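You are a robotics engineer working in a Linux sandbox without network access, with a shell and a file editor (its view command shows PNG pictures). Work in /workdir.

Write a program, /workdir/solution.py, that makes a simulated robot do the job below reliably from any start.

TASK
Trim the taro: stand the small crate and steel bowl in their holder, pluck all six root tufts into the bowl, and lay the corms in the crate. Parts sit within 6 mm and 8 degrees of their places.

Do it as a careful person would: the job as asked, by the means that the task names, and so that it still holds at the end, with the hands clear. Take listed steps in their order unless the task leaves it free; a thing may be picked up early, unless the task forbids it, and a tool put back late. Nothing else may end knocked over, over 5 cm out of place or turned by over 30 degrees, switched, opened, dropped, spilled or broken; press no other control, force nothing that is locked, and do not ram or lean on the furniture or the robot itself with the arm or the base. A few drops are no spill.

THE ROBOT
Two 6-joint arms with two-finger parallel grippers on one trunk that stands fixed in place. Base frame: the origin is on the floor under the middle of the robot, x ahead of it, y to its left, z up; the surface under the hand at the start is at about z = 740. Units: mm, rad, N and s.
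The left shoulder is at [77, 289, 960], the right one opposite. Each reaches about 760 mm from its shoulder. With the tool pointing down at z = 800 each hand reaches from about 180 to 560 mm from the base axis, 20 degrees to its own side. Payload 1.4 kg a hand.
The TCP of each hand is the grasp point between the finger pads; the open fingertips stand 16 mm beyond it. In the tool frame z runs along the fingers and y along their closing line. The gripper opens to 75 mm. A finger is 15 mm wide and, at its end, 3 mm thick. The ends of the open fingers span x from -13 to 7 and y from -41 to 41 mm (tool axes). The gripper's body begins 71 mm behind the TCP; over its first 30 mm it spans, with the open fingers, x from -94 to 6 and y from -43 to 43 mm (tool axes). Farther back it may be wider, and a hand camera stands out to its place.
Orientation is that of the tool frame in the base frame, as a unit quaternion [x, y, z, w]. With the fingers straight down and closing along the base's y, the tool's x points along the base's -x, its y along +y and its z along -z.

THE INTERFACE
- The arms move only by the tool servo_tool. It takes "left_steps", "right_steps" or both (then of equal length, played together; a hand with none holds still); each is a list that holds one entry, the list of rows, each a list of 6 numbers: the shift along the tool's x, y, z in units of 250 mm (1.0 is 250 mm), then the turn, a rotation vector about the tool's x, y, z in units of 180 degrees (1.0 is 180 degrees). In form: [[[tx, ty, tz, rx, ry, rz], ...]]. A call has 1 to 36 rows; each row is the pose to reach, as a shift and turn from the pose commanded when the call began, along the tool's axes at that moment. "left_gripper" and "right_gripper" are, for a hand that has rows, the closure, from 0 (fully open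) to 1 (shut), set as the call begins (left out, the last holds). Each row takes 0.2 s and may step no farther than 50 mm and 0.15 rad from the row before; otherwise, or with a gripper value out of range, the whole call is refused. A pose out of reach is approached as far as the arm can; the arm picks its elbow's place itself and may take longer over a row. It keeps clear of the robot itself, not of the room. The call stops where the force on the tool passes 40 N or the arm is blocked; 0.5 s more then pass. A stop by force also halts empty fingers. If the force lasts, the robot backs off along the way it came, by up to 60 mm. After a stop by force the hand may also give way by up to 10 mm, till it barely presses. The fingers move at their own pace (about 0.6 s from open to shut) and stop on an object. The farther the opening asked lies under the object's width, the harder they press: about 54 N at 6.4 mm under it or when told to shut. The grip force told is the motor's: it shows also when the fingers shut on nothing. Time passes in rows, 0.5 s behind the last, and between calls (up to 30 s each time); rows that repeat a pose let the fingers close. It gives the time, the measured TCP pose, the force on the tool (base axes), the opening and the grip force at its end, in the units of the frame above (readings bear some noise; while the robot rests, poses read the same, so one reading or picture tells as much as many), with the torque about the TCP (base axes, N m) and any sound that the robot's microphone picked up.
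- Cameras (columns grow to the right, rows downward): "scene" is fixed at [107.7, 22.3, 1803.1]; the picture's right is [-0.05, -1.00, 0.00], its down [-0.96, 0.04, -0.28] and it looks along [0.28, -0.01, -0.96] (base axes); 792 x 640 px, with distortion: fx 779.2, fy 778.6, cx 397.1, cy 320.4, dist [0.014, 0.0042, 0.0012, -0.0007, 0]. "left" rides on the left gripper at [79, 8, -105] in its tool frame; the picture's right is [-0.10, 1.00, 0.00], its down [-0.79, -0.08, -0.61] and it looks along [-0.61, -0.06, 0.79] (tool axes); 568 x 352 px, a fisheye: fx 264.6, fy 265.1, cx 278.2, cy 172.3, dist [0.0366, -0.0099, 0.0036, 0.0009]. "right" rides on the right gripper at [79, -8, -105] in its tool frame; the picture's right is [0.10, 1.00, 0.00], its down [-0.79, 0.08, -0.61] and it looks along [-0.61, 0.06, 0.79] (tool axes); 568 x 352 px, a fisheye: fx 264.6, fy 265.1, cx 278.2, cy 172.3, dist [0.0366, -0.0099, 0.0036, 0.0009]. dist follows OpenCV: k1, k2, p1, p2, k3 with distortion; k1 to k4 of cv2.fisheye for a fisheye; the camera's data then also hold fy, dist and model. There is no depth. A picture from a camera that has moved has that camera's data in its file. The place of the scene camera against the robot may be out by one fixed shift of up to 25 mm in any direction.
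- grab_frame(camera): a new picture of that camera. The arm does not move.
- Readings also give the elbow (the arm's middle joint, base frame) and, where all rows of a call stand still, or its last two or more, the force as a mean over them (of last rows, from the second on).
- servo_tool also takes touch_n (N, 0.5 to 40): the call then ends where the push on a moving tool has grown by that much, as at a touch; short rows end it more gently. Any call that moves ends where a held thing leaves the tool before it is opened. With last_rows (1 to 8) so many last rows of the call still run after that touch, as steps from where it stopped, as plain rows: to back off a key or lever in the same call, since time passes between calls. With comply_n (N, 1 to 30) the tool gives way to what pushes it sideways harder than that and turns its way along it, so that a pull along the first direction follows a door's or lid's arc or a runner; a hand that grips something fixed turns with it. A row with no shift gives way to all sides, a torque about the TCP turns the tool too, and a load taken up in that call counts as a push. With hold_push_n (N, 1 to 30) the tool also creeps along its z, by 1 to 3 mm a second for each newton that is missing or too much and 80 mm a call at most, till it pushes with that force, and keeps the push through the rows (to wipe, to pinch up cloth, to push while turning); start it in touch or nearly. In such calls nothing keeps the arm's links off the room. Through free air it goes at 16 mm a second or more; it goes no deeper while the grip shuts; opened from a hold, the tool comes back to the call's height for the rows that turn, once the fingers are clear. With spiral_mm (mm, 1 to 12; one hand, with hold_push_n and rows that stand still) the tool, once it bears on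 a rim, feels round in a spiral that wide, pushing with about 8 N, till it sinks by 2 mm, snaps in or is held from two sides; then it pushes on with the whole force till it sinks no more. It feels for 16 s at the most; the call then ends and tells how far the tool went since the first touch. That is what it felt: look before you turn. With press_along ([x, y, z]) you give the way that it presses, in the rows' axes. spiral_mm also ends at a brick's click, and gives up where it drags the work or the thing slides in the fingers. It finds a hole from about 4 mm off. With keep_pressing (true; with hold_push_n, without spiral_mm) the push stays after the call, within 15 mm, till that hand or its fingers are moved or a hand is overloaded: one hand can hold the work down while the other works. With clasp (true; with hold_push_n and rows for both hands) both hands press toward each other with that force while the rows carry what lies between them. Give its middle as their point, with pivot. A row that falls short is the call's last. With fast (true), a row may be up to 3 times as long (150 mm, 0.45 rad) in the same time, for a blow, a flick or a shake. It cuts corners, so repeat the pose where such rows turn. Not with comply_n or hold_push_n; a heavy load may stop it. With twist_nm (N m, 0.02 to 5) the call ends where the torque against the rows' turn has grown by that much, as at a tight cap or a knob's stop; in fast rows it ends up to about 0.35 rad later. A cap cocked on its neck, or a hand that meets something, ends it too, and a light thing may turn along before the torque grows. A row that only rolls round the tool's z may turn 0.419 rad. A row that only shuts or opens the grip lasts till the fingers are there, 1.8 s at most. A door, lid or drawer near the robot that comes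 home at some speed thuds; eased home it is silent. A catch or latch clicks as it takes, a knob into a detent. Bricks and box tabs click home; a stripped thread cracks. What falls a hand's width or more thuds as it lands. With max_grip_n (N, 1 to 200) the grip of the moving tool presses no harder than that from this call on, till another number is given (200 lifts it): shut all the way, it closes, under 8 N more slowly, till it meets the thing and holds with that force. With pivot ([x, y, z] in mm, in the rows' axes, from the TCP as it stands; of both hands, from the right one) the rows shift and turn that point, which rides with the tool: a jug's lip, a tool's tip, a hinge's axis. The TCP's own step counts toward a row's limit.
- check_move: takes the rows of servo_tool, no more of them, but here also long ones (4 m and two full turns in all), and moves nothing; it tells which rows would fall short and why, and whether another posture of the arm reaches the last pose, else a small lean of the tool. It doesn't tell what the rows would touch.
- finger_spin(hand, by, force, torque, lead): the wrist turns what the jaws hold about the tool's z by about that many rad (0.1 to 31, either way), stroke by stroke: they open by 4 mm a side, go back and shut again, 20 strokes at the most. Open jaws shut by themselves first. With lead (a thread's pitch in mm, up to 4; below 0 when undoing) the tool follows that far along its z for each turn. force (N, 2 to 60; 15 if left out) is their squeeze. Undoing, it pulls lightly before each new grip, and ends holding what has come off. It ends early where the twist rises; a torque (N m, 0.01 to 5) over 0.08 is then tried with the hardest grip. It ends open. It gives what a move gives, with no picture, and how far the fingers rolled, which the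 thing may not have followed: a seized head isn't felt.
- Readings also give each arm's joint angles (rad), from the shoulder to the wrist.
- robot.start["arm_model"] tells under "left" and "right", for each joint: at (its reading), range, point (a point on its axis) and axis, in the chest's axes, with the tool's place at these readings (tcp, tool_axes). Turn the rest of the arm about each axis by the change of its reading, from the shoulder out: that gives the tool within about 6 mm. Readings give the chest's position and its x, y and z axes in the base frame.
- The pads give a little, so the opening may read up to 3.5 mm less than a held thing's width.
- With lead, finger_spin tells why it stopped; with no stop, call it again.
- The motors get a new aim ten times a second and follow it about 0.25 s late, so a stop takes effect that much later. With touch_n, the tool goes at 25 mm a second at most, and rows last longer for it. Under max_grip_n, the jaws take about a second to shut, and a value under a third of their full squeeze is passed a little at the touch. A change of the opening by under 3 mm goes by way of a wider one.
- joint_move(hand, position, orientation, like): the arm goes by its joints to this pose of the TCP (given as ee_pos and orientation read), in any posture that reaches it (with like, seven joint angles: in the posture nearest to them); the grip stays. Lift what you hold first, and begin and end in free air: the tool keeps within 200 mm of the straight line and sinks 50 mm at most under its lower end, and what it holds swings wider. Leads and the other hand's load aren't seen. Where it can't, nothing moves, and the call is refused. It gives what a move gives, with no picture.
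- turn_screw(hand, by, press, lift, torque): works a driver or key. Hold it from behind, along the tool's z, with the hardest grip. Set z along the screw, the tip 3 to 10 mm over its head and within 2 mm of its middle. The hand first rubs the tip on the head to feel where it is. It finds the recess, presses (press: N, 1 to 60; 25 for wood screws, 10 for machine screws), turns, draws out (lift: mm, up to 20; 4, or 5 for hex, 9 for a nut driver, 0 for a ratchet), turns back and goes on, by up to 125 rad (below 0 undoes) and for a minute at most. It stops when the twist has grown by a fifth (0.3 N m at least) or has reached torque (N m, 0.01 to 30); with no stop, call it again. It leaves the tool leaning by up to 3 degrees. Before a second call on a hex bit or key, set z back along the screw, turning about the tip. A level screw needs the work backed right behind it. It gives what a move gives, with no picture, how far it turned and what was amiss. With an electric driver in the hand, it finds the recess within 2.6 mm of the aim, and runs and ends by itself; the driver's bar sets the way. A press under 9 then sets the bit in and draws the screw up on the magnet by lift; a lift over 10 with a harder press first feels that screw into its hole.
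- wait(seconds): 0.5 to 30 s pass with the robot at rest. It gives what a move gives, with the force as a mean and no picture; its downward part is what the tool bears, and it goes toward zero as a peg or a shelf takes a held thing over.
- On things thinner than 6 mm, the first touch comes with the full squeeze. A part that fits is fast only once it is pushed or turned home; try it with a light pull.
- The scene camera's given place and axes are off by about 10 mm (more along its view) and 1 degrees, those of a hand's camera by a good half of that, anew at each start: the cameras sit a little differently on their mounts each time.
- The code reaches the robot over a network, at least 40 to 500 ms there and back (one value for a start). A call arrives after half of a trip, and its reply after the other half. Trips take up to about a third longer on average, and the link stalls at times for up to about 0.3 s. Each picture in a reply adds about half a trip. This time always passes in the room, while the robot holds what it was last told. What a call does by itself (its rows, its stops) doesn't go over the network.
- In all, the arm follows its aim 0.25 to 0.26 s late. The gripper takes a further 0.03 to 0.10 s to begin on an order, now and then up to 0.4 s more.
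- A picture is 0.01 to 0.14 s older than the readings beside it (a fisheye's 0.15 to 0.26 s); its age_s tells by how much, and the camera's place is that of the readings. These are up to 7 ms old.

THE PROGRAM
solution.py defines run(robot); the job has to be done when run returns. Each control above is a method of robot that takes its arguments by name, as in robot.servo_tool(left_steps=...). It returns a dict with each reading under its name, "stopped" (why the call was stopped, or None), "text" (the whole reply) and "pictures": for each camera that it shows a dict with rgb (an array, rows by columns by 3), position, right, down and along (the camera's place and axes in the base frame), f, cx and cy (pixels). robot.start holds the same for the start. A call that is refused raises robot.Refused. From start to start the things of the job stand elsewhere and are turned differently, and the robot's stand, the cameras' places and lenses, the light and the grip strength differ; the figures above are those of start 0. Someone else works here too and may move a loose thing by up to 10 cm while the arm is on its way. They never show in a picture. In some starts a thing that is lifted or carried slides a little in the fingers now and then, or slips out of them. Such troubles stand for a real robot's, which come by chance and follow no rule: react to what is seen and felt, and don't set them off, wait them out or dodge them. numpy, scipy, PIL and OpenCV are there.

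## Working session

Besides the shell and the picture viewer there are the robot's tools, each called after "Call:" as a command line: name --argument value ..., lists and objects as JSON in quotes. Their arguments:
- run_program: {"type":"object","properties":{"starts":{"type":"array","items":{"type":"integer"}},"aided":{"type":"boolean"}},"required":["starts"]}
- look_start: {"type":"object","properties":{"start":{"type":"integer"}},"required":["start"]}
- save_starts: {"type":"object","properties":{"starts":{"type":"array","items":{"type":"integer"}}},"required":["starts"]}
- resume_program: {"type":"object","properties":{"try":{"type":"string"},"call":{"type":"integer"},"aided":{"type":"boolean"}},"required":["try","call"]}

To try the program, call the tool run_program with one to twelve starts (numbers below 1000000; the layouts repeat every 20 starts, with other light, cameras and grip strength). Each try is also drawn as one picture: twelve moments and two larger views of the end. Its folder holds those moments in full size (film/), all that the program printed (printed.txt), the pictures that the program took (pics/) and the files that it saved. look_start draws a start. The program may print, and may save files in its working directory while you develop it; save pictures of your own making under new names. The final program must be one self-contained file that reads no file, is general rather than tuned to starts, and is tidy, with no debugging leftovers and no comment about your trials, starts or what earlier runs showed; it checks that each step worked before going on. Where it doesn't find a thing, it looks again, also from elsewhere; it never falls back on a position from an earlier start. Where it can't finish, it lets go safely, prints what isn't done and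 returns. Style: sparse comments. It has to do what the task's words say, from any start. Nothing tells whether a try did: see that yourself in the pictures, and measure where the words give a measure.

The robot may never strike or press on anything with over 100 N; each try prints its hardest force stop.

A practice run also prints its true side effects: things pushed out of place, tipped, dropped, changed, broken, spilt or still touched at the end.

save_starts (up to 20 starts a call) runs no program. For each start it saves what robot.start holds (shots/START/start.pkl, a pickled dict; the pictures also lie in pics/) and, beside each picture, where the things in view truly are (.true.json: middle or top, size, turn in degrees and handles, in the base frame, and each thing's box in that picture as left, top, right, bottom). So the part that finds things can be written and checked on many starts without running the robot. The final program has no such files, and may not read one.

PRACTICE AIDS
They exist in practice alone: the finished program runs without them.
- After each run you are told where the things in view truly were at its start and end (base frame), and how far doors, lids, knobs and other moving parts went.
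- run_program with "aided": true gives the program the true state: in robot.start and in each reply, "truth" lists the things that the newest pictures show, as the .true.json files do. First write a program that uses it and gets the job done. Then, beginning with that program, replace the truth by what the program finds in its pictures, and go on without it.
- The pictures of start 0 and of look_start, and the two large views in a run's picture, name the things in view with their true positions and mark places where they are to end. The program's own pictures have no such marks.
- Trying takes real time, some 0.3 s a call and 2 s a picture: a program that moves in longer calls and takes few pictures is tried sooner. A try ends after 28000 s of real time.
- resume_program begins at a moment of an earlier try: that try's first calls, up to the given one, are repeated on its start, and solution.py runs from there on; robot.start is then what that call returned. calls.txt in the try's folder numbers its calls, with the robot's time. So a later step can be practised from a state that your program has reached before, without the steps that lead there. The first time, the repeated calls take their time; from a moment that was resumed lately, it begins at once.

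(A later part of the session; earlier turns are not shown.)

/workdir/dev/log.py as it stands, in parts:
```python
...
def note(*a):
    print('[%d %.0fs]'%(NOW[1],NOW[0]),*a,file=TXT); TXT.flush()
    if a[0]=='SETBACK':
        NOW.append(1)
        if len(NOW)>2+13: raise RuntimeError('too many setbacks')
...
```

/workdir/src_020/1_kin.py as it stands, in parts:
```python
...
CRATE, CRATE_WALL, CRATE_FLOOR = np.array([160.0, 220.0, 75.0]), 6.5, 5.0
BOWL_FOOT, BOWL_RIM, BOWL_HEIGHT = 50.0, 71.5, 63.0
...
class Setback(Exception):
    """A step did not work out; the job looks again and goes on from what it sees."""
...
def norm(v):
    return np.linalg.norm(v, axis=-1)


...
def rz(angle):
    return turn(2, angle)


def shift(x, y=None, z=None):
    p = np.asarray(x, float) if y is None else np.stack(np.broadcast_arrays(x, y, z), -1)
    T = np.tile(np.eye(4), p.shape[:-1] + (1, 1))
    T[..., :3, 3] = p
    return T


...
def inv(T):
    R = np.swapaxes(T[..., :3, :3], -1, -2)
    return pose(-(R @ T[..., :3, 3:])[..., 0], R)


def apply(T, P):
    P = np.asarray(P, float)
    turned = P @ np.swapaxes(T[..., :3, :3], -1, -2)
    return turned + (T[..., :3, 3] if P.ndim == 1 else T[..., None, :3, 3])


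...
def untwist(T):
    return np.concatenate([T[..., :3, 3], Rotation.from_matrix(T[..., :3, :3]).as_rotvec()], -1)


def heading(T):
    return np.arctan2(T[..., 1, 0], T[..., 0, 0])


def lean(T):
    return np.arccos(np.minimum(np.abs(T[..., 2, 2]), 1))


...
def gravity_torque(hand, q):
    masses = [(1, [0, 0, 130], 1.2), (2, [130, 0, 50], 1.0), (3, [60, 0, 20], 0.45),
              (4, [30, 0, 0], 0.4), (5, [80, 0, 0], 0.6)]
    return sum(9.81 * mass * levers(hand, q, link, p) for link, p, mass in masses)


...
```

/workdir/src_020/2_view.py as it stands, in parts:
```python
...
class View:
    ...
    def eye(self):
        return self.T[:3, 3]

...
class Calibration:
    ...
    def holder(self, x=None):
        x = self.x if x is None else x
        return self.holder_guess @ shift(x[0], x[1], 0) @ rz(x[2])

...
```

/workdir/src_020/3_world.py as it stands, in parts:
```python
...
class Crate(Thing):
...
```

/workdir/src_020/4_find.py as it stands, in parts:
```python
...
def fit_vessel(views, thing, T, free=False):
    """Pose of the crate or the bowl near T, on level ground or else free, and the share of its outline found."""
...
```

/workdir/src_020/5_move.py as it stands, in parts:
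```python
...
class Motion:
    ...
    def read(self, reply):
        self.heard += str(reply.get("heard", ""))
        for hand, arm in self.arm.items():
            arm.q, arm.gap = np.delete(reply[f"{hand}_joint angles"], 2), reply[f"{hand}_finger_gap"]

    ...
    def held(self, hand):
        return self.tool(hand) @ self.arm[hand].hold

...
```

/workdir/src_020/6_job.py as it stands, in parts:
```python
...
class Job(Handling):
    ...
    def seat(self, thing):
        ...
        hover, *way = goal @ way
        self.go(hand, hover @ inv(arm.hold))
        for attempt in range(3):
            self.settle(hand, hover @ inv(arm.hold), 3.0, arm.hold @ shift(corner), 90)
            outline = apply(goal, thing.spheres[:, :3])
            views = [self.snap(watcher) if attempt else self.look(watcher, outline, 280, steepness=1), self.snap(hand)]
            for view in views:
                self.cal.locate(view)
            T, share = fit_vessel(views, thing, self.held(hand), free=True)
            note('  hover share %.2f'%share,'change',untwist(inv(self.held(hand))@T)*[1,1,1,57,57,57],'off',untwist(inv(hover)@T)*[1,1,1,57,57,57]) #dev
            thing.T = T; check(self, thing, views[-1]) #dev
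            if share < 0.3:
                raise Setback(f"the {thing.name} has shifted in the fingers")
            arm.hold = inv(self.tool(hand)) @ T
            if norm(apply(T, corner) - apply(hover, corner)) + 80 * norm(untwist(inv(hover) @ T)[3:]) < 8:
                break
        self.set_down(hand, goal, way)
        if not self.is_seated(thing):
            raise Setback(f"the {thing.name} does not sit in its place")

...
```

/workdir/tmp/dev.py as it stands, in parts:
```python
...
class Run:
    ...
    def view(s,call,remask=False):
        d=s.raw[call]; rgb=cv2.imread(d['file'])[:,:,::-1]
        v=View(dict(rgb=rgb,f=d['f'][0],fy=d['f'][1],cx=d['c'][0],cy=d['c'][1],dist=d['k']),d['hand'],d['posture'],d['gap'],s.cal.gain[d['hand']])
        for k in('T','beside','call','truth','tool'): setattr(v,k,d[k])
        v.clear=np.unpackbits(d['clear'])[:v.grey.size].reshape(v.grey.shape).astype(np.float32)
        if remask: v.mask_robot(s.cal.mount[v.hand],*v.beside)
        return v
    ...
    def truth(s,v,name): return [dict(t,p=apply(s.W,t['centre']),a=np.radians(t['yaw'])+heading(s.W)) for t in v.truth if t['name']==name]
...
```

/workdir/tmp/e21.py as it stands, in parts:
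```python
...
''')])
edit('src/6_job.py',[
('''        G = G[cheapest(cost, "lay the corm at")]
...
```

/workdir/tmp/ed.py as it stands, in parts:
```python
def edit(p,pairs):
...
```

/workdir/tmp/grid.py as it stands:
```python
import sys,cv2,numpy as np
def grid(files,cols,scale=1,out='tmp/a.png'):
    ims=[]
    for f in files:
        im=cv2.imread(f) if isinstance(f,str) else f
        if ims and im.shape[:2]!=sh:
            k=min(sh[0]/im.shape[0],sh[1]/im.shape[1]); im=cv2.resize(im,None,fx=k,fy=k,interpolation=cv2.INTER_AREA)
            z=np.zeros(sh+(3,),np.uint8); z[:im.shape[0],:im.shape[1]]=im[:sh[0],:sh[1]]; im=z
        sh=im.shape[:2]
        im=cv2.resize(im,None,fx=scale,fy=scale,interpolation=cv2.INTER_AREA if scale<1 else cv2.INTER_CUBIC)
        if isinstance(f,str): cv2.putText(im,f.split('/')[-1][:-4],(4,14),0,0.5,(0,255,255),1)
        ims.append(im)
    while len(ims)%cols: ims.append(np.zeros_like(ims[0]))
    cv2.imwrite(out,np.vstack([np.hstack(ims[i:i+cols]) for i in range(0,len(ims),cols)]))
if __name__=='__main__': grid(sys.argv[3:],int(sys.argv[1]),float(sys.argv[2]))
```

View /workdir/tmp/a.png

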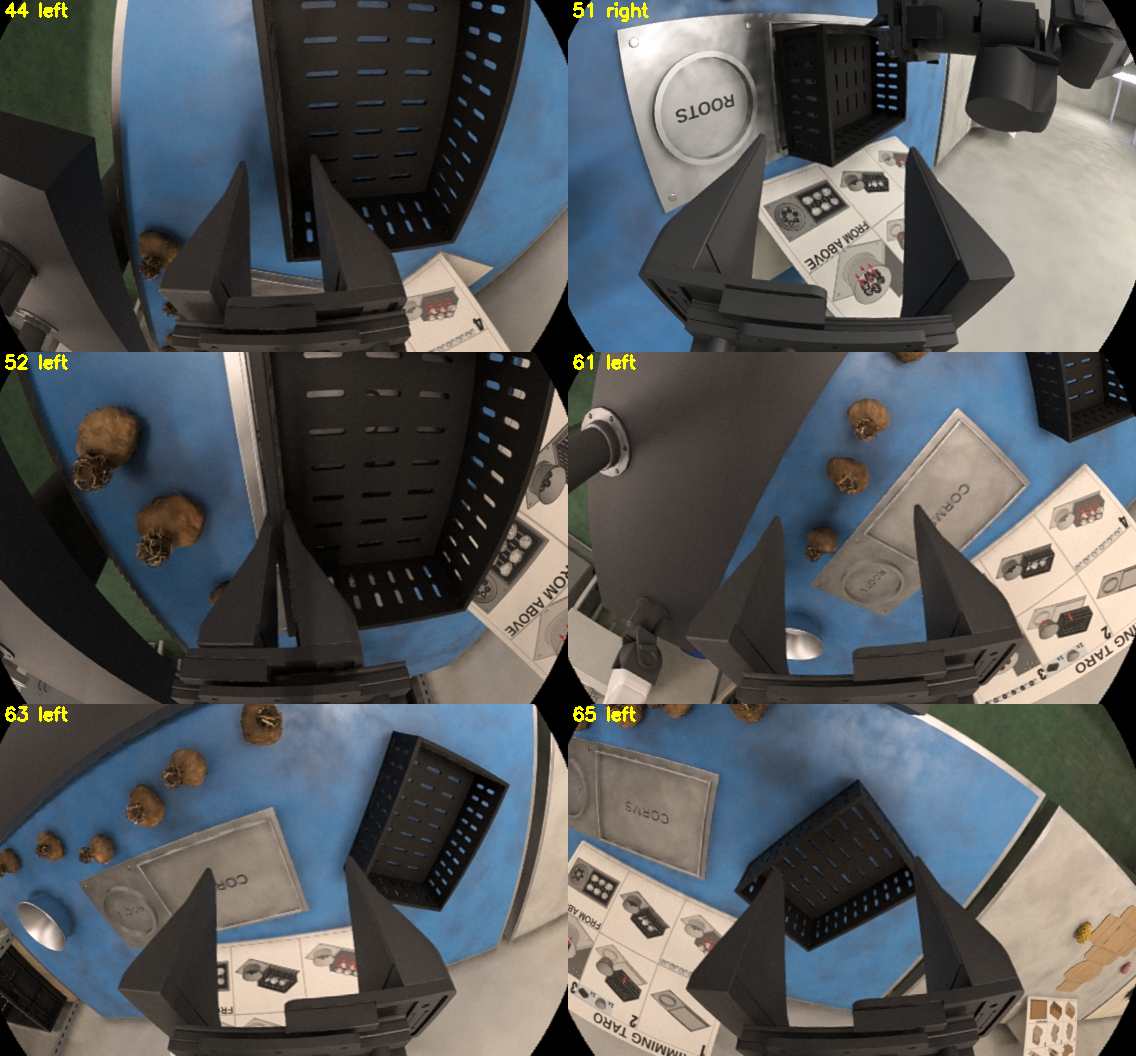

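```bash
cd /workdir && awk -F'[][ ]' '$2>=44 && $2<=66' runs/020_start313/dev.txt | cut -c1-160 | head -8; sed -n 1,251p src/4_find.py
```

```text
[44 119s]   refit crate 1 share 0.11 [-1.34 -9.3   0.06]
[44 119s] SETBACK the crate is not where it was
[58 147s]   vessel crate share 0.08 [476.18 381.37 767.55]
[58 147s]   vessel crate share 0.88 [560.6  340.13 739.59]
[58 147s]   vessel bowl share 0.89 [ 493.36 -530.36  740.34]
[58 147s] survey [('crate', [561.0, 340.0, 740.0], False, 0), ('bowl', [493.0, -530.0, 740.0], False, 0), ('corm', [460.0, 156.0, 760.0], True, False), ('corm',
[58 147s] SEAT crate
[58 147s]   wall grip crate cost 2.4 True lean 23


# ---------------------------------------------------------------- finding things

def dark_on_light(view, side):
    inner = np.maximum(side(view.blue, -2), side(view.blue, -4))
    outer = np.minimum(side(view.blue, 2), side(view.blue, 4))
    return view.blue, 10, (inner < 75) & (outer - inner > 25) & (side(view.clear, -3) * side(view.clear, 3) > 0.99)


def brown_on_any(view, side):
    inner, outer = side(view.blueness, -3), side(view.blueness, 3)
    fits = (inner < -0.03) & (outer - inner > 0.08) & (outer > -0.17)
    return view.blueness, 0.04, fits & (side(view.clear, -2) * side(view.clear, 2) > 0.99)


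def lip_on_any(view, side):
    """The bowl's rim, which is lighter or greyer than what lies outside it."""
    fits = (np.abs(side(view.blueness, -3)) < 0.15) & (side(view.grey, -2) > 45)
    return view.lip, 8, fits & (side(view.clear, -3) * side(view.clear, 3) > 0.99)


def crate_outline(view, T, above):
    outline = box_outline(CRATE, inv(T)[:3, 3])
    return outline[:, apply(view.T @ T, outline[0])[:, 2] > above]


def bowl_outline(*_):
    outward = circle(1.0, count=90)
    return np.array([circle(BOWL_RIM, BOWL_HEIGHT, 90), np.cross(UP, outward), outward])


def corm_outline(_, T):
    axes = np.array([CORM_LONG, CORM_SHORT, CORM_SHORT])
    eye = inv(T)[:3, 3] / axes
    a = unit(np.cross(eye, [0.3, 0.5, 0.1]))
    ring = circle(np.sqrt(1 - 1 / (eye @ eye)), count=40) @ [a, np.cross(unit(eye), a), np.zeros(3)]
    return np.array([(ring + eye / (eye @ eye)) * axes, unit(np.cross(eye, ring) * axes), unit(ring * axes)])


def fit_pose(views, T, *how):
    x, share, _ = fit_outline(views, lambda v, x: inv(v.T) @ T @ twist(x), *how)
    return T @ twist(x), share


def fit_vessel(views, thing, T, free=False):
    """Pose of the crate or the bowl near T, on level ground or else free, and the share of its outline found."""
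    outline, kind, yaw = bowl_outline, lip_on_any, 1e-4
    if isinstance(thing, Crate):
        outline, kind, yaw = partial(crate_outline, above=(TABLE_Z + RIM_HEIGHT + 3) * free), dark_on_light, 0.1
    cov = spread([10, 10, 6], [0.06, 0.06, yaw], 0.3) if free else spread([15, 15, 1], [0.004, 0.004, yaw], 0.3)
    return fit_pose(views, T, outline, kind, cov, (14, 8, 5, 3, 3))


def fit_corm(views, T, held=False):
    """Pose of a corm near T, on level ground or else held, and the share of its outline found."""
    def fit(start, cov):
        return fit_pose(views, start, corm_outline, brown_on_any, cov, (7, 5, 4, 4), lambda v: 2 * v.scale(T[:3, 3]))

    if held:
        aside = 8 * np.array([[0, 0], [1, 0], [-1, 0], [0, 1], [0, -1]]) @ views[0].T[:3, :2].T
        fits = [fit(start, spread(6, [1e-3, 0.3, 0.3], 0.7)) for start in shift(aside) @ T]
    else:
        turns = rz(heading(T) + np.array([0, 1.05, -1.05]))
        fits = [fit(start, spread([15, 15, 1.5], [1e-3, 0.05, 0.7], 0.7)) for start in shift(T[:3, 3]) @ turns]
    return max(fits, key=lambda found: found[1])


def root_score(views, P, corm_at=None):
    """How much balls at the points P look like a tuft, leaving out views in which the corm hides them."""
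    total, weight = 0.0, 0.1
    for view in views:
        scale, uv = view.scale(P.mean(0)), view.project(P)
        rows, columns = np.indices((41, 41)) - 20
        spot = np.clip((TUFT_RADIUS * scale - np.hypot(rows, columns) * 2) / 3 + 0.5, 0, 1).astype(np.float32)
        halves = (cv2.resize(image, None, fx=0.5, fy=0.5, interpolation=cv2.INTER_AREA)
                  for image in (view.roots * view.clear, view.clear))
        roots, clear = (cv2.filter2D(image, -1, spot / spot.sum()) for image in halves)
        w = sample(view.clear, uv) * scale ** 2
        if corm_at is not None:
            w = w * np.clip(2 * (unit(P - corm_at) @ unit(view.eye - corm_at)) + 1.3, 0, 1)
        total, weight = total + w * sample(roots, uv / 2 - 0.25), weight + w * sample(clear, uv / 2 - 0.25)
    return total / weight


def fit_tuft(views, guess, corm_at=None):
    """Place of a tuft near a guess, on a corm or else on level ground, and its score."""
    P = guess + np.column_stack(combos(*[np.arange(-10, 10.1)] * 3))
    score = root_score(views, P, corm_at)
    if corm_at is None:
        liked = score - 0.003 * (P[:, 2] - guess[2]) ** 2
    else:
        liked = score - 0.0005 * (norm(P - corm_at) - TUFT_OUT - 1) ** 2
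    return np.average(P, 0, np.exp((liked - liked.max()) / 0.01)), score[liked.argmax()]


def find_tuft(views, corm):
    """Sets where the corm's tuft is, or None."""
    around, up = combos(np.arange(0, 2 * np.pi, 0.15), np.arange(-0.35, 1.57, 0.12))
    P = corm.at + TUFT_OUT * np.c_[np.cos(up) * np.cos(around), np.cos(up) * np.sin(around), np.sin(up)]
    at, score = fit_tuft(views, P[np.argmax(root_score(views, P, corm.at) + 0.08 * np.sin(up))], corm.at)
    corm.tuft = apply(inv(corm.T), at) if score > Tuft.sure else None
    corm.score = score #dev


def cover(view, image, vessel, z, radius, spare, share=0.0):
    """The fewest discs at height z in a vessel that cover what an image marks there.

    A spare area may stay uncovered, and a share of what one more disc would hold.
    """
    x, y = combos(*[np.arange(-120, 120.1, 1.5)] * 2)
    P = apply(vessel.T, np.c_[x, y, np.full(len(x), z)])
    P = P[vessel.holds(P) & (sample(image, view.project(P)) > 0.4)].astype(np.float32)
    centres, uncovered, rounds = np.zeros((0, 3)), len(P), (cv2.TERM_CRITERIA_MAX_ITER, 30, 0)
    while uncovered > spare / 1.5 ** 2 + share * len(P) / (len(centres) + 1) and len(centres) < CORM_COUNT:
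        centres = cv2.kmeans(P, len(centres) + 1, None, rounds, 8, cv2.KMEANS_PP_CENTERS)[2]
        uncovered = (cdist(P, centres).min(1) > radius).sum()
    return centres


def tufts_in(view, bowl):
    """Places of the tufts that a steep view shows in the bowl."""
    return cover(view, blur(view.roots, 1.5), bowl, TUFT_RADIUS + 2, TUFT_RADIUS + 4.5, 60, 0.17)


def corms_in(view, vessel):
    """The corms that a steep view shows in the crate or the bowl."""
    skin = view.brown * view.clear * (blur(view.roots, 4) < 0.2)
    places = shift(cover(view, skin, vessel, CRATE_FLOOR + CORM_SHORT - 1, CORM_LONG + 3, 950))
    return [Corm(T @ rz(heading(fit_corm([view], T)[0]))) for T in places]


def best_views(views, p, radius, count=4):
    rated = [(view.shows(p, radius) ** 2 * view.scale(p) * unit(view.eye - p)[2], view) for view in views]
    return [view for worth, view in sorted(rated, key=lambda r: -r[0])[:count] if worth > 0.05]


def disc(radius, z=0.0):
    return np.vstack([circle(r, z, int(r) + 4) for r in np.arange(radius, 0, -6.0)])


class Survey(Plan):
    """Finds the things on the table in a set of views."""

    def __init__(self, views, holder):
        super().__init__(views)
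        self.holder = holder
        self.cells = np.dstack([self.x, self.y, np.full_like(self.x, TABLE_Z)])
        self.on_holder = apply(inv(holder), self.cells)
        self.allowed = box_distance(self.on_holder, *TABLE_TOP) < 1
        self.unexplained = {view: view.clear.copy() for view in views}

    def card(self):
        """The card; where it isn't made out, a wide zone behind the holder that the arms keep out of."""
        terms = []
        for z in (14, 40):
            light = self.layer(TABLE_Z + z, lambda v: 1.0 * (is_steel(v) & (v.grey > 90)) - is_table(v))
            x, half = z * np.tan(CARD_LEAN), CARD_WIDTH / 2
            terms += [(light, np.linspace([x, -half + 8, 0], [x, half - 8, 0], 40)),
                      (-light / 2, np.array([[x, s * (half + d), 0] for s in (-1, 1) for d in (8, 14, 20)]))]
        terms.append((self.layer(TABLE_Z, is_table), np.linspace([-9, -half, 0], [-9, half, 0], 40)))
        behind = (self.on_holder[..., 0] > PLATE[0] / 2 - 10) & self.allowed
        score, T = self.best(terms, heading(self.holder) + np.radians(np.arange(-24, 25, 2)), behind)
        return Card(T @ shift(-5, 0, 0), CARD_WIDTH + 20) if score > 0.45 else Card(self.holder @ shift(100, 0, 0), 600)

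    def leave_out(self, card):
        self.allowed &= box_distance(apply(inv(card.T), self.cells), [300, 0, 0], [300, card.width / 2, 9]) > 0

    def crate(self):
        low, high = (self.layer(TABLE_Z + z, lambda v: signed(v.blue < 70)) for z in (0, CRATE[2]))
        terms = [(high, rectangle(CRATE, -5)), (high, rectangle(CRATE, -25)), (low, rectangle(CRATE, -8)),
                 (-high, rectangle(CRATE, 14)), (-low, rectangle(CRATE, 14))]
        return self.best(terms, np.radians(np.arange(0, 180, 5)), self.allowed)

    def bowl(self):
        z = TABLE_Z + BOWL_HEIGHT
        inside = self.layer(z, lambda v: signed((v.blueness < 0.13) & (v.grey > 25)))
        edge = self.layer(z, lambda v: np.clip(cv2.morphologyEx(v.lip, cv2.MORPH_GRADIENT, np.ones((5, 5))) / 40, 0, 1))
        terms = [(inside, disc(BOWL_RIM - 6)), (-inside / 2, circle(BOWL_RIM + 12)), (2 * edge, circle(BOWL_RIM)),
                 (-edge, circle(BOWL_RIM + 16)), (-edge, circle(BOWL_RIM - 14))]
        return self.best(terms, [0.0], self.allowed)

    def vessel_near(self, kind, T):
        """Pose of the crate or the bowl near T, perhaps perched on something, and the share of its outline found."""
        views, best = best_views(self.views, T[:3, 3] + 60 * UP, 90), (T, 0)
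        tilt, around = combos([0.2, 0.4], np.arange(6) * np.pi / 3)
        perched = T @ shift(0, 0, 70 * tilt) @ rz(around) @ rx(tilt) @ rz(-around)
        for start, free in [(T, self.off_plate(T[:3, 3]) < 45)] + [(start, True) for start in perched]:
            if views and best[1] < 0.55:
                best = max(best, fit_vessel(views, kind(T), start, free), key=lambda fit: fit[1])
        note('  vessel',kind.name,'share %.2f'%best[1],best[0][:3,3]) #dev
        return best

    def vessel(self, kind, last):
        """The crate or the bowl, where it was seen last or else anywhere; None if it isn't in sight."""
        there, seen = None, 0
        if last:
            there, seen = self.vessel_near(kind, shift(*last.at[:2], self.ground(last.at)) @ rz(heading(last.T)))
        if seen < 0.6:
            score, T = self.crate() if kind is Crate else self.bowl()
            T, share = self.vessel_near(kind, T)
            if share > max(0.3, 0.6 - score, seen):
                return kind(T)
        return kind(there) if seen > 0.45 else None

    def off_plate(self, p):
        return box_distance(apply(inv(self.holder), p)[:2], 0.0, PLATE[:2] / 2)

    def ground(self, p):
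        return TABLE_Z + PLATE[2] * (self.off_plate(p) < 0)

    def explain(self, spheres):
        for view, (*p, radius) in itertools.product(self.views, spheres):
            u, v = view.project(p)
            cv2.circle(self.unexplained[view], (int(u), int(v)), int(1.1 * (radius + 4) * view.scale(p)), 0, -1)

    def peaks(self, z, feature, radius, least, outside):
        """Points at height z over the ground, outside some vessels, where discs of a feature are not yet explained."""
        allowed = self.allowed & ~np.any([vessel.holds(self.cells) for vessel in outside], 0)
        for _ in range(12):
            layer = self.layer(TABLE_Z + z, feature, self.unexplained.get)
            score, T = self.best([(layer, disc(radius))], [0.0], allowed)
            if score < least:
                return
            allowed &= norm(self.cells - T[:3, 3]) > radius + 8
            yield np.r_[T[:2, 3], self.ground(T[:3, 3]) + z]

    def corms(self, crate, bowl, inside):
        """The corms that are known to be inside the crate or the bowl, and those outside."""
        found, shares = list(inside), dict.fromkeys(inside, 2.0)
        self.explain(np.vstack([balls(bowl.at + 30 * UP, 41)] + [moved(corm.T, corm.spheres) for corm in inside]))
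        for p in self.peaks(CORM_SHORT - 2, lambda v: v.brown, 18, 0.55, [crate, bowl]):
            views = best_views(self.views, p, 35, 3)
            T, share = fit_corm(views, shift(p)) if views else (None, 0)
            if share > 0.3 and all(norm(T[:3, 3] - other.at) > 32 for other in found):
                found.append(Corm(T))
                shares[found[-1]] = share
                find_tuft(views, found[-1])
                self.explain(moved(T, found[-1].spheres))
        return sorted(found, key=shares.get, reverse=True)[:CORM_COUNT]

    def tufts(self, crate, bowl):
        """The tufts that lie loose outside the bowl, the clearest first."""
        found = []
        for p in self.peaks(TUFT_RADIUS, lambda v: v.roots, 8, 0.3, [bowl]):
            views = best_views(self.views, p, 15, 3)
            at, score = fit_tuft(views, p + CRATE_FLOOR * crate.holds(p) * UP) if views else (None, 0)
            if score > 0.33:
                found.append((score, Tuft(shift(at))))
                self.explain(balls(at, TUFT_RADIUS + 2))
        return [tuft for _, tuft in sorted(found, key=lambda f: -f[0])]
```

```bash
cd /workdir && cat > tmp/q309.py <<'E'
exec(open('/workdir/tmp/dev.py').read())
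r=Run('020_start309')
views=[r.view(51),r.view(52)]
v44=r.view(44)
T0,s=fit_vessel([r.view(42),v44],Crate(np.eye(4)),shift(350.5,502,740)@rz(np.radians(-67)+heading(r.cal.holder())))
print(T0[:3,3],s)
def tool(i):
    rep=r.log[i-1][2]; q=np.delete(rep['left_joint angles'],2); return r.cal.tool('left',(q,0*q,gravity_torque('left',q)))
hold=inv(tool(46))@T0
H=views[1].tool@hold
for dz in (0,-6,-12,-18,-24):
    T,s=fit_vessel(views,Crate(H),shift(0,0,dz)@H,free=True)
    print(dz,round(s,2),untwist(inv(H)@T)*[1,1,1,57,57,57])
E
python tmp/q309.py; grep -h "hover share" runs/0{14,15,17,20}_start*/dev.txt | cut -c1-150 | sort -k5 -n | head -12
```

```text
[351.697 500.782 740.   ] 0.05333333333333334
0 0.13 [-2.543 -7.646 -5.629 -0.697  1.291 -0.269]
-6 0.19 [-1.414 -3.794 -9.138 -0.719 -2.959 -0.319]
-12 0.2 [-1.377 -6.363 -9.194 -0.653 -2.991 -0.342]
-18 0.13 [ -2.156   1.415 -13.576  -0.298   1.179  -0.199]
-24 0.09 [ -6.596 -11.057 -22.413   0.127   0.262  -2.082]
[52 145s]   hover share 0.22 change [-0.25  6.89 -3.95 -0.4   1.35  0.77] off [-2.47  5.43 -3.91 -0.46  1.15  0.77]
[153 326s]   hover share 0.55 change [ 4.67  4.33 -0.69 -0.09  0.14 -0.  ] off [ 5.42  2.53  0.86 -0.28 -0.21 -0.11]
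[53 126s]   hover share 0.55 change [ 1.45  3.44 -0.65 -0.35  0.29 -0.31] off [ 2.96  1.62 -2.12 -0.57  0.21 -0.29]
[77 188s]   hover share 0.57 change [-1.8   0.42 -2.15 -0.32 -0.15  0.21] off [-2.28 -0.51 -4.29 -0.58  0.07  0.25]
[172 397s]   hover share 0.61 change [-0.37 -1.85 -2.18  1.16  1.69  0.  ] off [ 0.65 -0.57  1.11  1.15  1.15  0.11]
[84 212s]   hover share 0.61 change [ 2.62  2.64 -0.43 -2.02 -0.71 -0.  ] off [ 3.07  0.97  1.09 -1.93 -0.87 -0.23]
[82 195s]   hover share 0.62 change [ 3.87 -3.81  0.23  1.3  -0.37  0.  ] off [ 3.47 -4.67  2.05  1.27 -0.4  -0.38]
[82 212s]   hover share 0.62 change [ 3.02  1.5   2.91 -2.75 -1.24 -0.  ] off [ 1.05  1.87 -1.18 -2.55 -1.04 -0.19]
[103 249s]   hover share 0.63 change [ 4.   -3.03  1.55  0.95 -1.3  -0.  ] off [ 3.98 -2.76 -0.19  1.09 -1.32 -0.17]
[83 187s]   hover share 0.64 change [-2.92 -4.35 -0.9   1.09  0.14 -0.  ] off [-2.47 -4.48 -1.03  1.14  0.27 -0.1 ]
[86 205s]   hover share 0.65 change [-0.52 -0.19  0.09  0.12 -0.02 -0.  ] off [-0.43  1.01 -1.34  1.57  0.09  0.38]
[88 202s]   hover share 0.66 change [ 3.35  3.39  0.8  -2.33 -0.38 -0.  ] off [ 3.12  3.77 -0.32 -2.38 -0.5   0.37]
```

```bash
cd /workdir && sed -i 's/np.radians(-67)/np.radians(23)/' tmp/q309.py && python tmp/q309.py
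```

```text
[350.476 502.641 739.88 ] 0.9139784946236559
0 0.2 [ 1.469  7.405  1.562 -0.314  0.86  -0.151]
-6 0.25 [ 0.013  6.755 -9.84   0.209  1.227  0.474]
-12 0.68 [ -0.987   2.969 -21.41   -0.475   0.604   0.29 ]
-18 0.71 [ -0.515   2.072 -21.949  -0.413   0.252   0.516]
-24 0.67 [ -0.276   0.919 -23.71   -1.168   0.008   0.659]
```

```bash
cd /workdir && cat > tmp/e22.py <<'E'
import sys; sys.path.insert(0,'tmp')
from ed import edit
edit('src/6_job.py',[
("""            T, share = fit_vessel(views, thing, self.held(hand), free=True)
            note('  hover share""","""            for slid in (0, 14):
                T, share = fit_vessel(views, thing, shift(0, 0, -slid) @ self.held(hand), free=True)
                if share > 0.4:
                    break
            note('  hover share"""),
("""            if share < 0.3:
                raise Setback(f"the {thing.name} has shifted in the fingers")""","""            if share < 0.4:
                raise Setback(f"the {thing.name} has shifted in the fingers")"""),
])
E
python tmp/e22.py && python build.py dev/log.py && grep -h "hover share" runs/0{09,10,11,12,13,14,15,17,19,20}_start*/dev.txt 2>/dev/null | sed 's/.*hover share //' | cut -c1-4 | sort -n | uniq -c | head -20
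```

```text
2155 lines
      1 0.22
      1 0.28
      1 0.30
      1 0.33
      2 0.34
      1 0.41
      1 0.42
      1 0.44
      1 0.48
      1 0.52
      1 0.53
      1 0.54
      3 0.55
      2 0.56
      1 0.57
      2 0.58
      3 0.59
      3 0.60
      5 0.61
      6 0.62
```

```bash
cd /workdir && grep "hover share 0\.[234]" runs/0{09,10,11,12,13,14,15,17,19,20}_start*/dev.txt 2>/dev/null | cut -c1-190
```

```text
runs/009_start12/dev.txt:[81 190s]   hover share 0.30 change [0.94 3.3  0.49 1.26 1.24 0.  ] off [-1.07  2.29 -0.37  1.2   1.28 -0.25]
runs/009_start12/dev.txt:[119 308s]   hover share 0.33 change [1.25 1.56 0.41 0.75 0.61 0.  ] off [ 0.11  0.37 -0.57  0.67  0.42 -0.12]
runs/009_start6/dev.txt:[87 241s]   hover share 0.44 change [ 0.24 -4.84  2.14 -0.23  0.19 -0.03] off [ 2.   -4.17  2.36 -0.29  0.03  0.09]
runs/012_start31/dev.txt:[178 370s]   hover share 0.28 change [ 7.83 -2.69  3.47 -0.34 -2.48 -0.  ] off [ 7.97 -2.65  1.53 -0.36 -2.45  0.15]
runs/012_start34/dev.txt:[141 342s]   hover share 0.48 change [ 4.15  5.26  1.31 -1.47 -1.05 -0.  ] off [ 5.33  5.69  3.24 -1.57 -1.32  0.08]
runs/019_start204/dev.txt:[139 322s]   hover share 0.34 change [ 4.96 -2.39  0.24  0.56 -1.37 -0.  ] off [ 1.06 -5.58 -1.62  0.1  -0.78 -0.4 ]
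runs/019_start210/dev.txt:[115 273s]   hover share 0.41 change [ 8.52  4.25 -2.64  0.15 -0.07 -0.  ] off [12.01  2.09  0.74  0.27 -0.92 -0.29]
runs/019_start210/dev.txt:[121 280s]   hover share 0.34 change [ 0.33  6.63 -1.78 -0.84 -0.44  0.  ] off [-0.23 12.26  1.66 -0.13 -1.07  0.62]
runs/019_start210/dev.txt:[127 286s]   hover share 0.42 change [-0.01  1.86  0.63 -2.32  1.25  0.  ] off [ 4.6  -0.04  6.34 -2.81  0.36 -0.1 ]
runs/020_start309/dev.txt:[52 145s]   hover share 0.22 change [-0.25  6.89 -3.95 -0.4   1.35  0.77] off [-2.47  5.43 -3.91 -0.46  1.15  0.77]
```

```bash
cd /workdir && cp src_020/6_job.py src/6_job.py && cat > tmp/e22.py <<'E'
import sys; sys.path.insert(0,'tmp')
from ed import edit
edit('src/6_job.py',[
("""            T, share = fit_vessel(views, thing, self.held(hand), free=True)
            note('  hover share""","""            fast, slid = (fit_vessel(views, thing, shift(0, 0, z) @ self.held(hand), free=True) for z in (0, -14))
            T, share = slid if slid[1] > fast[1] + 0.15 else fast
            note('  hover share"""),
])
E
python tmp/e22.py && python build.py dev/log.py && awk -F'[][ ]' '$2>=108 && $2<=150' runs/019_start210/dev.txt | cut -c1-200 | head -40
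```

```text
2153 lines
[112 266s]     settle 9.9 -> 4.7 in 4
[115 273s]   hover share 0.41 change [ 8.52  4.25 -2.64  0.15 -0.07 -0.  ] off [12.01  2.09  0.74  0.27 -0.92 -0.29]
[115 273s]     truth err bowl [-3.7 13.1 12.9] yaw -11 tilt 10
[119 280s]     settle 11.3 -> 5.7 in 4
[121 280s]   hover share 0.34 change [ 0.33  6.63 -1.78 -0.84 -0.44  0.  ] off [-0.23 12.26  1.66 -0.13 -1.07  0.62]
[121 280s]     truth err bowl [-5.3 19.  16. ] yaw -11 tilt 7
[125 286s]     settle 11.7 -> 6.9 in 4
[127 286s]   hover share 0.42 change [-0.01  1.86  0.63 -2.32  1.25  0.  ] off [ 4.6  -0.04  6.34 -2.81  0.36 -0.1 ]
[127 286s]     truth err bowl [-5.4 25.9 17. ] yaw -10 tilt 7
[128 290s]   way [6.91 0.04 6.  ] [27.06  4.3  32.6  -0.45 -7.37  0.57]
[129 292s]   way [-6.09 -0.04  5.  ] [19.84  4.85 32.57 -0.26 -8.7   0.9 ]
[130 295s]   way [-4.   -0.02 -1.  ] [21.36  4.57 30.99  0.33 -5.49  0.87]
[131 297s]   down [21.03  5.23 29.23  0.45 -4.57  0.81]
[145 336s]   seated? share 0.24 aside 8.0 raised 6.0 lean 2.2 askew 0.0
[145 336s]     truth err bowl [-7.3  7.8 -7.4] yaw -17 tilt 13
[145 336s] SETBACK the bowl does not sit in its place
```

```bash
cd /workdir && cat > tmp/q210.py <<'E'
exec(open('/workdir/tmp/dev.py').read())
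import re
for name,calls in (('019_start210',(115,121,127)),('019_start204',(139,)),('019_start200',None),('019_start201',None)):
  r=Run(name)
  txt=open(r.dir+'/dev.txt').read()
  calls=[int(a) for a in re.findall(r'\[(\d+) \d+s\]   hover share',txt)]
  for c in calls:
    views=[r.view(c-1),r.view(c)]
    hand=views[1].hand; kind=Bowl if hand=='right' else Crate
    tr=[t for v in views for t in r.truth(v,'steel bowl' if kind is Bowl else 'small crate')][0]
    h=BOWL_HEIGHT if kind is Bowl else CRATE[2]
    B=tr['p']-[0,0,h/2]
    print(name,c,kind.name,'true base',B)
    for dz in (0,7,14,20,26):
        out=[]
        for z in (0,-14):
            S=shift(B+[0,0,dz+z])@rz(tr['a']+np.pi/2)
            T,s=fit_vessel(views,kind(S),S,free=True)
            out.append('%.2f %s %.0f'%(s,(apply(T,[0,0,h/2])-tr['p']).round(),np.degrees(lean(T))))
        print('   start +%d'%dz,out)
E
python tmp/q210.py
```

```text
019_start210 78 crate true base [613.651   3.259 774.5  ]
   start +0 ['0.76 [-0.  0. -1.] 4', '0.73 [ 3.  2. -4.] 4']
   start +7 ['0.61 [-2.  0.  2.] 4', '0.70 [ 2. -1. -3.] 4']
   start +14 ['0.62 [-3.  1.  3.] 4', '0.76 [-0.  0. -1.] 4']
   start +20 ['0.44 [-7. -0.  8.] 1', '0.74 [-1.  0. -0.] 4']
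   start +26 ['0.17 [ 0.  3. 25.] 1', '0.61 [-3.  1.  3.] 4']
019_start210 115 bowl true base [ 631.622 -200.658  755.5  ]
   start +0 ['0.49 [0. 2. 3.] 6', '0.24 [ -6.   3. -10.] 1']
   start +7 ['0.38 [-1.  2.  6.] 3', '0.20 [-5.  4. -4.] 2']
   start +14 ['0.31 [-2.  1.  9.] 1', '0.49 [0. 2. 3.] 6']
   start +20 ['0.35 [-5. 10. 16.] 3', '0.37 [-1.  2.  6.] 4']
   start +26 ['0.04 [ 2. -1. 27.] 0', '0.33 [-2.  2.  9.] 1']
019_start210 121 bowl true base [ 618.617 -199.719  752.5  ]
   start +0 ['0.65 [ 1. -0.  0.] 7', '0.31 [-3.  3. -6.] 2']
   start +7 ['0.42 [-1.  2.  5.] 3', '0.34 [-4.  3. -4.] 2']
   start +14 ['0.36 [-2.  4.  8.] 1', '0.65 [ 1. -0.  0.] 7']
   start +20 ['0.10 [ 0.  0. 21.] 1', '0.43 [-1.  2.  4.] 3']
   start +26 ['0.07 [-0.  3. 27.] 1', '0.37 [-2.  3.  7.] 1']
019_start210 127 bowl true base [ 626.693 -215.681  756.5  ]
   start +0 ['0.72 [1. 2. 1.] 7', '0.23 [ -3.  -1. -12.] 2']
   start +7 ['0.47 [-0.  3.  5.] 3', '0.37 [-2.  5. -4.] 3']
   start +14 ['0.38 [-2.  3.  8.] 1', '0.72 [1. 2. 1.] 7']
   start +20 ['0.12 [-2. -1. 20.] 0', '0.58 [0. 3. 3.] 5']
   start +26 ['0.07 [-2. -1. 24.] 1', '0.39 [-1.  3.  7.] 2']
019_start210 175 bowl true base [ 619.593 -194.715  764.5  ]
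   start +0 ['0.76 [ 1.  0. -1.] 6', '0.29 [ 3. -1. -8.] 1']
   start +7 ['0.39 [-0. -1.  5.] 2', '0.77 [ 2.  0. -1.] 6']
   start +14 ['0.35 [-2.  1. 12.] 1', '0.76 [ 1.  0. -1.] 6']
   start +20 ['0.29 [-4.  5. 18.] 0', '0.89 [0. 1. 0.] 6']
   start +26 ['0.13 [-2.  6. 24.] 1', '0.36 [-2.  1. 11.] 1']
019_start210 179 bowl true base [ 618.579 -191.72   769.5  ]
   start +0 ['0.86 [ 0.  2. -1.] 4', '0.68 [ 3. -1. -2.] 3']
   start +7 ['0.69 [-1.  1.  0.] 3', '0.66 [ 0. -0. -1.] 3']
   start +14 ['0.53 [-3.  6.  6.] 4', '0.86 [ 0.  2. -1.] 4']
   start +20 ['0.14 [-4.  7. 19.] 1', '0.78 [-0.  2.  0.] 4']
   start +26 ['0.17 [-4.  5. 29.] 1', '0.61 [-1.  5.  4.] 4']
019_start204 100 crate true base [624.63  -57.086 775.5  ]
   start +0 ['0.95 [ 1.  0. -2.] 3', '0.95 [ 1.  0. -2.] 3']
   start +7 ['0.95 [ 1.  0. -2.] 3', '0.95 [ 1.  0. -2.] 3']
   start +14 ['0.95 [ 1.  0. -2.] 3', '0.95 [ 1.  0. -2.] 3']
   start +20 ['0.21 [-1. -2. 18.] 2', '0.95 [ 1.  0. -2.] 3']
   start +26 ['0.20 [-2. -2. 24.] 1', '0.95 [ 1.  0. -2.] 3']
019_start204 104 crate true base [626.668 -54.112 771.5  ]
   start +0 ['0.89 [ 1.  0. -0.] 3', '0.83 [ 3. -0. -1.] 3']
   start +7 ['0.87 [ 0. -0.  1.] 3', '0.84 [ 2. -0. -0.] 3']
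   start +14 ['0.70 [-9.  0.  8.] 4', '0.89 [ 1.  0. -0.] 3']
   start +20 ['0.21 [-1. -2. 17.] 2', '0.86 [1. 0. 0.] 3']
   start +26 ['0.20 [-1. -2. 22.] 2', '0.73 [-5.  1.  4.] 3']
019_start204 139 bowl true base [ 632.973 -261.212  755.5  ]
   start +0 ['0.18 [ 7. -3. -1.] 0', '0.12 [ -1.  -1. -13.] 1']
   start +7 ['0.32 [3. 0. 7.] 3', '0.17 [ 3. -6. -6.] 1']
   start +14 ['0.26 [-3.  4. 13.] 2', '0.18 [ 7. -3. -1.] 0']
   start +20 ['0.12 [ 2. -1. 17.] 0', '0.30 [ 1. -0.  7.] 2']
   start +26 ['0.10 [ 3.  2. 25.] 1', '0.25 [2. 2. 9.] 1']
019_start204 187 bowl true base [ 625.026 -257.108  762.5  ]
   start +0 ['0.72 [1. 2. 0.] 5', '0.35 [ 5. -7. -7.] 3']
   start +7 ['0.70 [1. 3. 0.] 4', '0.68 [ 2.  1. -0.] 5']
   start +14 ['0.19 [-1.  4. 13.] 3', '0.72 [1. 2. 0.] 5']
   start +20 ['0.13 [-0. -2. 19.] 2', '0.70 [1. 3. 0.] 4']
   start +26 ['0.17 [-3. -2. 29.] 2', '0.19 [-1.  4. 12.] 2']
019_start204 192 bowl true base [ 626.091 -252.121  770.5  ]
   start +0 ['0.70 [ 1.  1. -1.] 3', '0.19 [ -1.  -5. -11.] 3']
   start +7 ['0.71 [ 1.  1. -1.] 3', '0.68 [ 2. -0. -2.] 3']
   start +14 ['0.12 [ 1. -3. 13.] 1', '0.70 [ 1.  1. -1.] 3']
   start +20 ['0.20 [ 0. -1. 23.] 1', '0.71 [ 1.  1. -1.] 3']
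   start +26 ['0.25 [-2.  2. 25.] 1', '0.36 [1. 2. 5.] 4']
019_start200 80 crate true base [524.854  15.696 774.5  ]
   start +0 ['0.88 [ 1.  1. -3.] 4', '0.83 [ 2.  2. -4.] 3']
   start +7 ['0.81 [-1. -0.  1.] 4', '0.85 [ 2.  2. -4.] 4']
   start +14 ['0.42 [-4. -1.  9.] 0', '0.88 [ 1.  1. -3.] 4']
   start +20 ['0.41 [-6. -1. 12.] 1', '0.86 [-1. -0.  0.] 4']
   start +26 ['0.24 [ 0. -8. 23.] 1', '0.43 [-4. -1.  8.] 1']
019_start200 160 bowl true base [ 531.224 -191.245  761.5  ]
   start +0 ['0.67 [ 1. -2. -2.] 3', '0.37 [ 2.  2. -6.] 3']
   start +7 ['0.52 [-1. -1.  2.] 0', '0.68 [ 1. -2. -2.] 3']
   start +14 ['0.12 [-2. -3. 13.] 2', '0.67 [ 1. -2. -2.] 3']
   start +20 ['0.10 [ 1. -1. 20.] 1', '0.53 [-1. -1.  2.] 0']
   start +26 ['0.11 [-2.  0. 26.] 1', '0.17 [-3. -0.  7.] 3']
019_start200 164 bowl true base [ 529.258 -194.268  767.5  ]
   start +0 ['0.71 [ 1. -0. -1.] 3', '0.36 [ 1.  3. -4.] 3']
   start +7 ['0.73 [ 2. -0. -0.] 2', '0.72 [ 1. -1. -2.] 3']
   start +14 ['0.15 [-0. -2. 14.] 1', '0.71 [ 1. -0. -1.] 3']
   start +20 ['0.13 [-1.  0. 22.] 1', '0.80 [ 2.  1. -1.] 3']
   start +26 ['0.13 [ 1. -1. 24.] 2', '0.17 [-5. -4. 10.] 2']
019_start201 83 crate true base [577.815  -1.367 778.5  ]
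   start +0 ['0.73 [-1.  1.  1.] 4', '0.53 [ 5.  4. -7.] 5']
   start +7 ['0.71 [-1.  1.  1.] 4', '0.73 [ 1.  2. -1.] 4']
   start +14 ['0.72 [-1.  1.  2.] 3', '0.73 [-1.  1.  1.] 4']
   start +20 ['0.33 [-2. -2. 11.] 2', '0.71 [-1.  1.  1.] 4']
   start +26 ['0.20 [ 0. -7. 28.] 1', '0.72 [-1.  1.  2.] 3']
019_start201 115 bowl true base [ 575.222 -206.351  764.5  ]
   start +0 ['0.84 [-0.  0. -1.] 3', '0.80 [ 2. -2. -2.] 4']
   start +7 ['0.78 [0. 1. 0.] 3', '0.86 [ 0.  0. -1.] 3']
   start +14 ['0.37 [-2.  8.  9.] 1', '0.84 [-0.  0. -1.] 3']
   start +20 ['0.07 [-0.  6. 19.] 1', '0.78 [-0.  1. -0.] 3']
   start +26 ['0.05 [-2. -1. 25.] 0', '0.54 [1. 5. 4.] 4']
```

```bash
cd /workdir && cp src_020/6_job.py src/6_job.py && cat > tmp/e22.py <<'E'
import sys; sys.path.insert(0,'tmp')
from ed import edit
edit('src/6_job.py',[
("""            T, share = fit_vessel(views, thing, self.held(hand), free=True)
            note('  hover share""","""            T, share = fit_held_vessel(views, thing, self.held(hand))
            note('  hover share"""),
])
edit('src/4_find.py',[
('''def fit_corm(views, T, held=False):''','''def fit_held_vessel(views, thing, T):
    """As fit_vessel, for one that may have slid down in the fingers."""
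    fits = {slid: fit_vessel(views, thing, shift(0, 0, -slid) @ T, free=True) for slid in (0, 9, 18)}
    return fits[max(fits, key=lambda slid: fits[slid][1] - slid / 150)]


def fit_corm(views, T, held=False):'''),
])
E
python tmp/e22.py && python build.py dev/log.py && cat > tmp/q211.py <<'E'
exec(open('/workdir/tmp/dev.py').read())
import re
n=0
for d in sorted(glob.glob('runs/019_start*')):
  r=Run(d[5:])
  txt=open(r.dir+'/dev.txt').read()
  for c in [int(a) for a in re.findall(r'\[(\d+) \d+s\]   hover share',txt)]:
    views=[r.view(c-1),r.view(c)]
    hand=views[1].hand; kind=Bowl if hand=='right' else Crate
    try: tr=[t for v in views for t in r.truth(v,'steel bowl' if kind is Bowl else 'small crate')][0]
    except Exception: continue
    h=BOWL_HEIGHT if kind is Bowl else CRATE[2]
    B=tr['p']-[0,0,h/2]; out=[]
    for dz in (0,6,12,20):
        S=shift(B+[0,0,dz])@rz(tr['a']+np.pi/2)
        T,s=fit_held_vessel(views,kind(S),S); T1,s1=fit_vessel(views,kind(S),S,free=True)
        out.append('%.2f %4.1f (%4.1f)'%(s,norm(apply(T,[0,0,h/2])-tr['p']),norm(apply(T1,[0,0,h/2])-tr['p'])))
    print(d[5:],c,kind.name,out)
E
python tmp/q211.py
```

```text
2158 lines
019_start200 80 crate ['0.88  3.1 ( 3.1)', '0.86  0.6 ( 0.6)', '0.88  0.5 ( 9.1)', '0.89  2.7 (12.8)']
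019_start200 160 bowl ['0.67  3.0 ( 3.0)', '0.67  3.0 ( 2.3)', '0.67  2.9 ( 7.4)', '0.67  2.9 (20.4)']
019_start200 164 bowl ['0.71  1.0 ( 1.0)', '0.80  1.9 ( 1.9)', '0.71  2.0 (12.1)', '0.71  1.0 (21.9)']
019_start201 83 crate ['0.73  1.5 ( 1.5)', '0.71  1.8 ( 1.8)', '0.72  2.4 ( 2.4)', '0.72  2.3 (11.4)']
019_start201 115 bowl ['0.84  0.7 ( 0.7)', '0.78  0.8 ( 0.8)', '0.80  0.7 ( 6.6)', '0.85  0.7 (20.4)']
019_start204 100 crate ['0.95  2.6 ( 2.6)', '0.95  2.5 ( 2.5)', '0.95  2.5 ( 2.5)', '0.95  2.5 (18.0)']
019_start204 104 crate ['0.89  1.2 ( 1.2)', '0.86  0.8 ( 0.8)', '0.88  1.0 ( 6.9)', '0.88  1.1 (16.8)']
019_start204 139 bowl ['0.18  8.0 ( 8.0)', '0.30  7.1 ( 7.1)', '0.25  9.8 ( 9.8)', '0.30  9.6 (17.2)']
019_start204 187 bowl ['0.72  2.7 ( 2.7)', '0.70  2.9 ( 2.9)', '0.70  2.9 (13.2)', '0.72  2.8 (19.3)']
019_start204 192 bowl ['0.70  1.8 ( 1.8)', '0.71  1.7 ( 1.7)', '0.69  1.7 ( 5.5)', '0.70  1.8 (23.4)']
019_start208 97 crate ['0.78  2.7 ( 2.7)', '0.79  2.6 ( 2.6)', '0.73  1.7 ( 9.1)', '0.75  6.4 (16.1)']
019_start208 175 bowl ['0.84  1.9 ( 1.9)', '0.84  5.2 ( 5.2)', '0.85  2.7 (13.7)', '0.85  2.4 (20.1)']
019_start209 93 crate ['0.66  5.0 ( 5.0)', '0.61  4.0 ( 4.0)', '0.67  4.8 (10.6)', '0.68  4.8 (17.6)']
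019_start209 97 crate ['0.78  2.8 ( 2.8)', '0.75  2.6 ( 2.6)', '0.77  2.8 (13.1)', '0.77  2.8 (15.6)']
019_start209 179 bowl ['0.86  3.2 ( 3.2)', '0.87  3.3 ( 2.4)', '0.86  3.1 ( 4.0)', '0.85  3.2 (21.2)']
019_start209 182 bowl ['0.83  3.0 ( 3.0)', '0.83  2.9 ( 2.9)', '0.83  2.9 ( 3.8)', '0.84  2.9 (20.8)']
019_start210 78 crate ['0.76  0.9 ( 0.9)', '0.74  1.0 ( 1.0)', '0.77  0.9 ( 4.1)', '0.77  0.9 (10.6)']
019_start210 115 bowl ['0.49  3.9 ( 3.9)', '0.49  2.9 ( 6.1)', '0.42  4.9 ( 9.2)', '0.48  4.4 (19.8)']
019_start210 121 bowl ['0.65  0.9 ( 0.9)', '0.65  0.9 ( 4.9)', '0.76  0.5 ( 7.8)', '0.65  0.9 (21.5)']
019_start210 127 bowl ['0.72  2.7 ( 2.7)', '0.72  2.7 ( 4.3)', '0.71  2.9 ( 7.8)', '0.74  2.8 (20.1)']
019_start210 175 bowl ['0.76  0.9 ( 0.9)', '0.89  1.5 ( 1.5)', '0.88  1.4 (11.5)', '0.78  0.9 (19.6)']
019_start210 179 bowl ['0.86  2.2 ( 2.2)', '0.86  2.5 ( 1.6)', '0.86  2.1 ( 6.2)', '0.86  2.1 (20.5)']
019_start212 95 crate ['0.85  1.6 ( 1.6)', '0.86  1.6 ( 1.6)', '0.85  1.6 ( 1.6)', '0.86  1.7 (20.0)']
019_start212 99 crate ['0.92  1.9 ( 1.9)', '0.94  1.9 ( 1.9)', '0.92  1.8 ( 3.6)', '0.92  1.8 (20.0)']
019_start212 157 bowl ['0.69  2.7 ( 2.7)', '0.69  3.0 ( 3.6)', '0.70  2.5 ( 9.8)', '0.70  2.6 (17.8)']
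019_start216 80 crate ['0.85  3.1 ( 3.1)', '0.83  2.9 ( 2.9)', '0.82  3.0 (11.2)', '0.83  3.0 (21.1)']
019_start216 141 bowl ['0.74  2.4 ( 2.4)', '0.73  2.1 ( 2.1)', '0.72  2.2 (10.0)', '0.71  2.2 (19.2)']
019_start216 145 bowl ['0.77  3.5 ( 3.5)', '0.76  3.6 ( 1.1)', '0.74  1.3 ( 7.2)', '0.77  3.3 (19.0)']
```

```bash
cd /workdir && cp -r src src_021 && python tmp/lint.py
```

```text
unused top ['time', 'run']
stored only {'call', 'last'}
undefined top x
undefined top y
11 lines over 120 [(233, 2144), (174, 2146), (160, 1860), (152, 1789), (150, 1813), (145, 1735), (144, 2149), (138, 2132), (135, 1618), (134, 1772), (126, 2145)]
```

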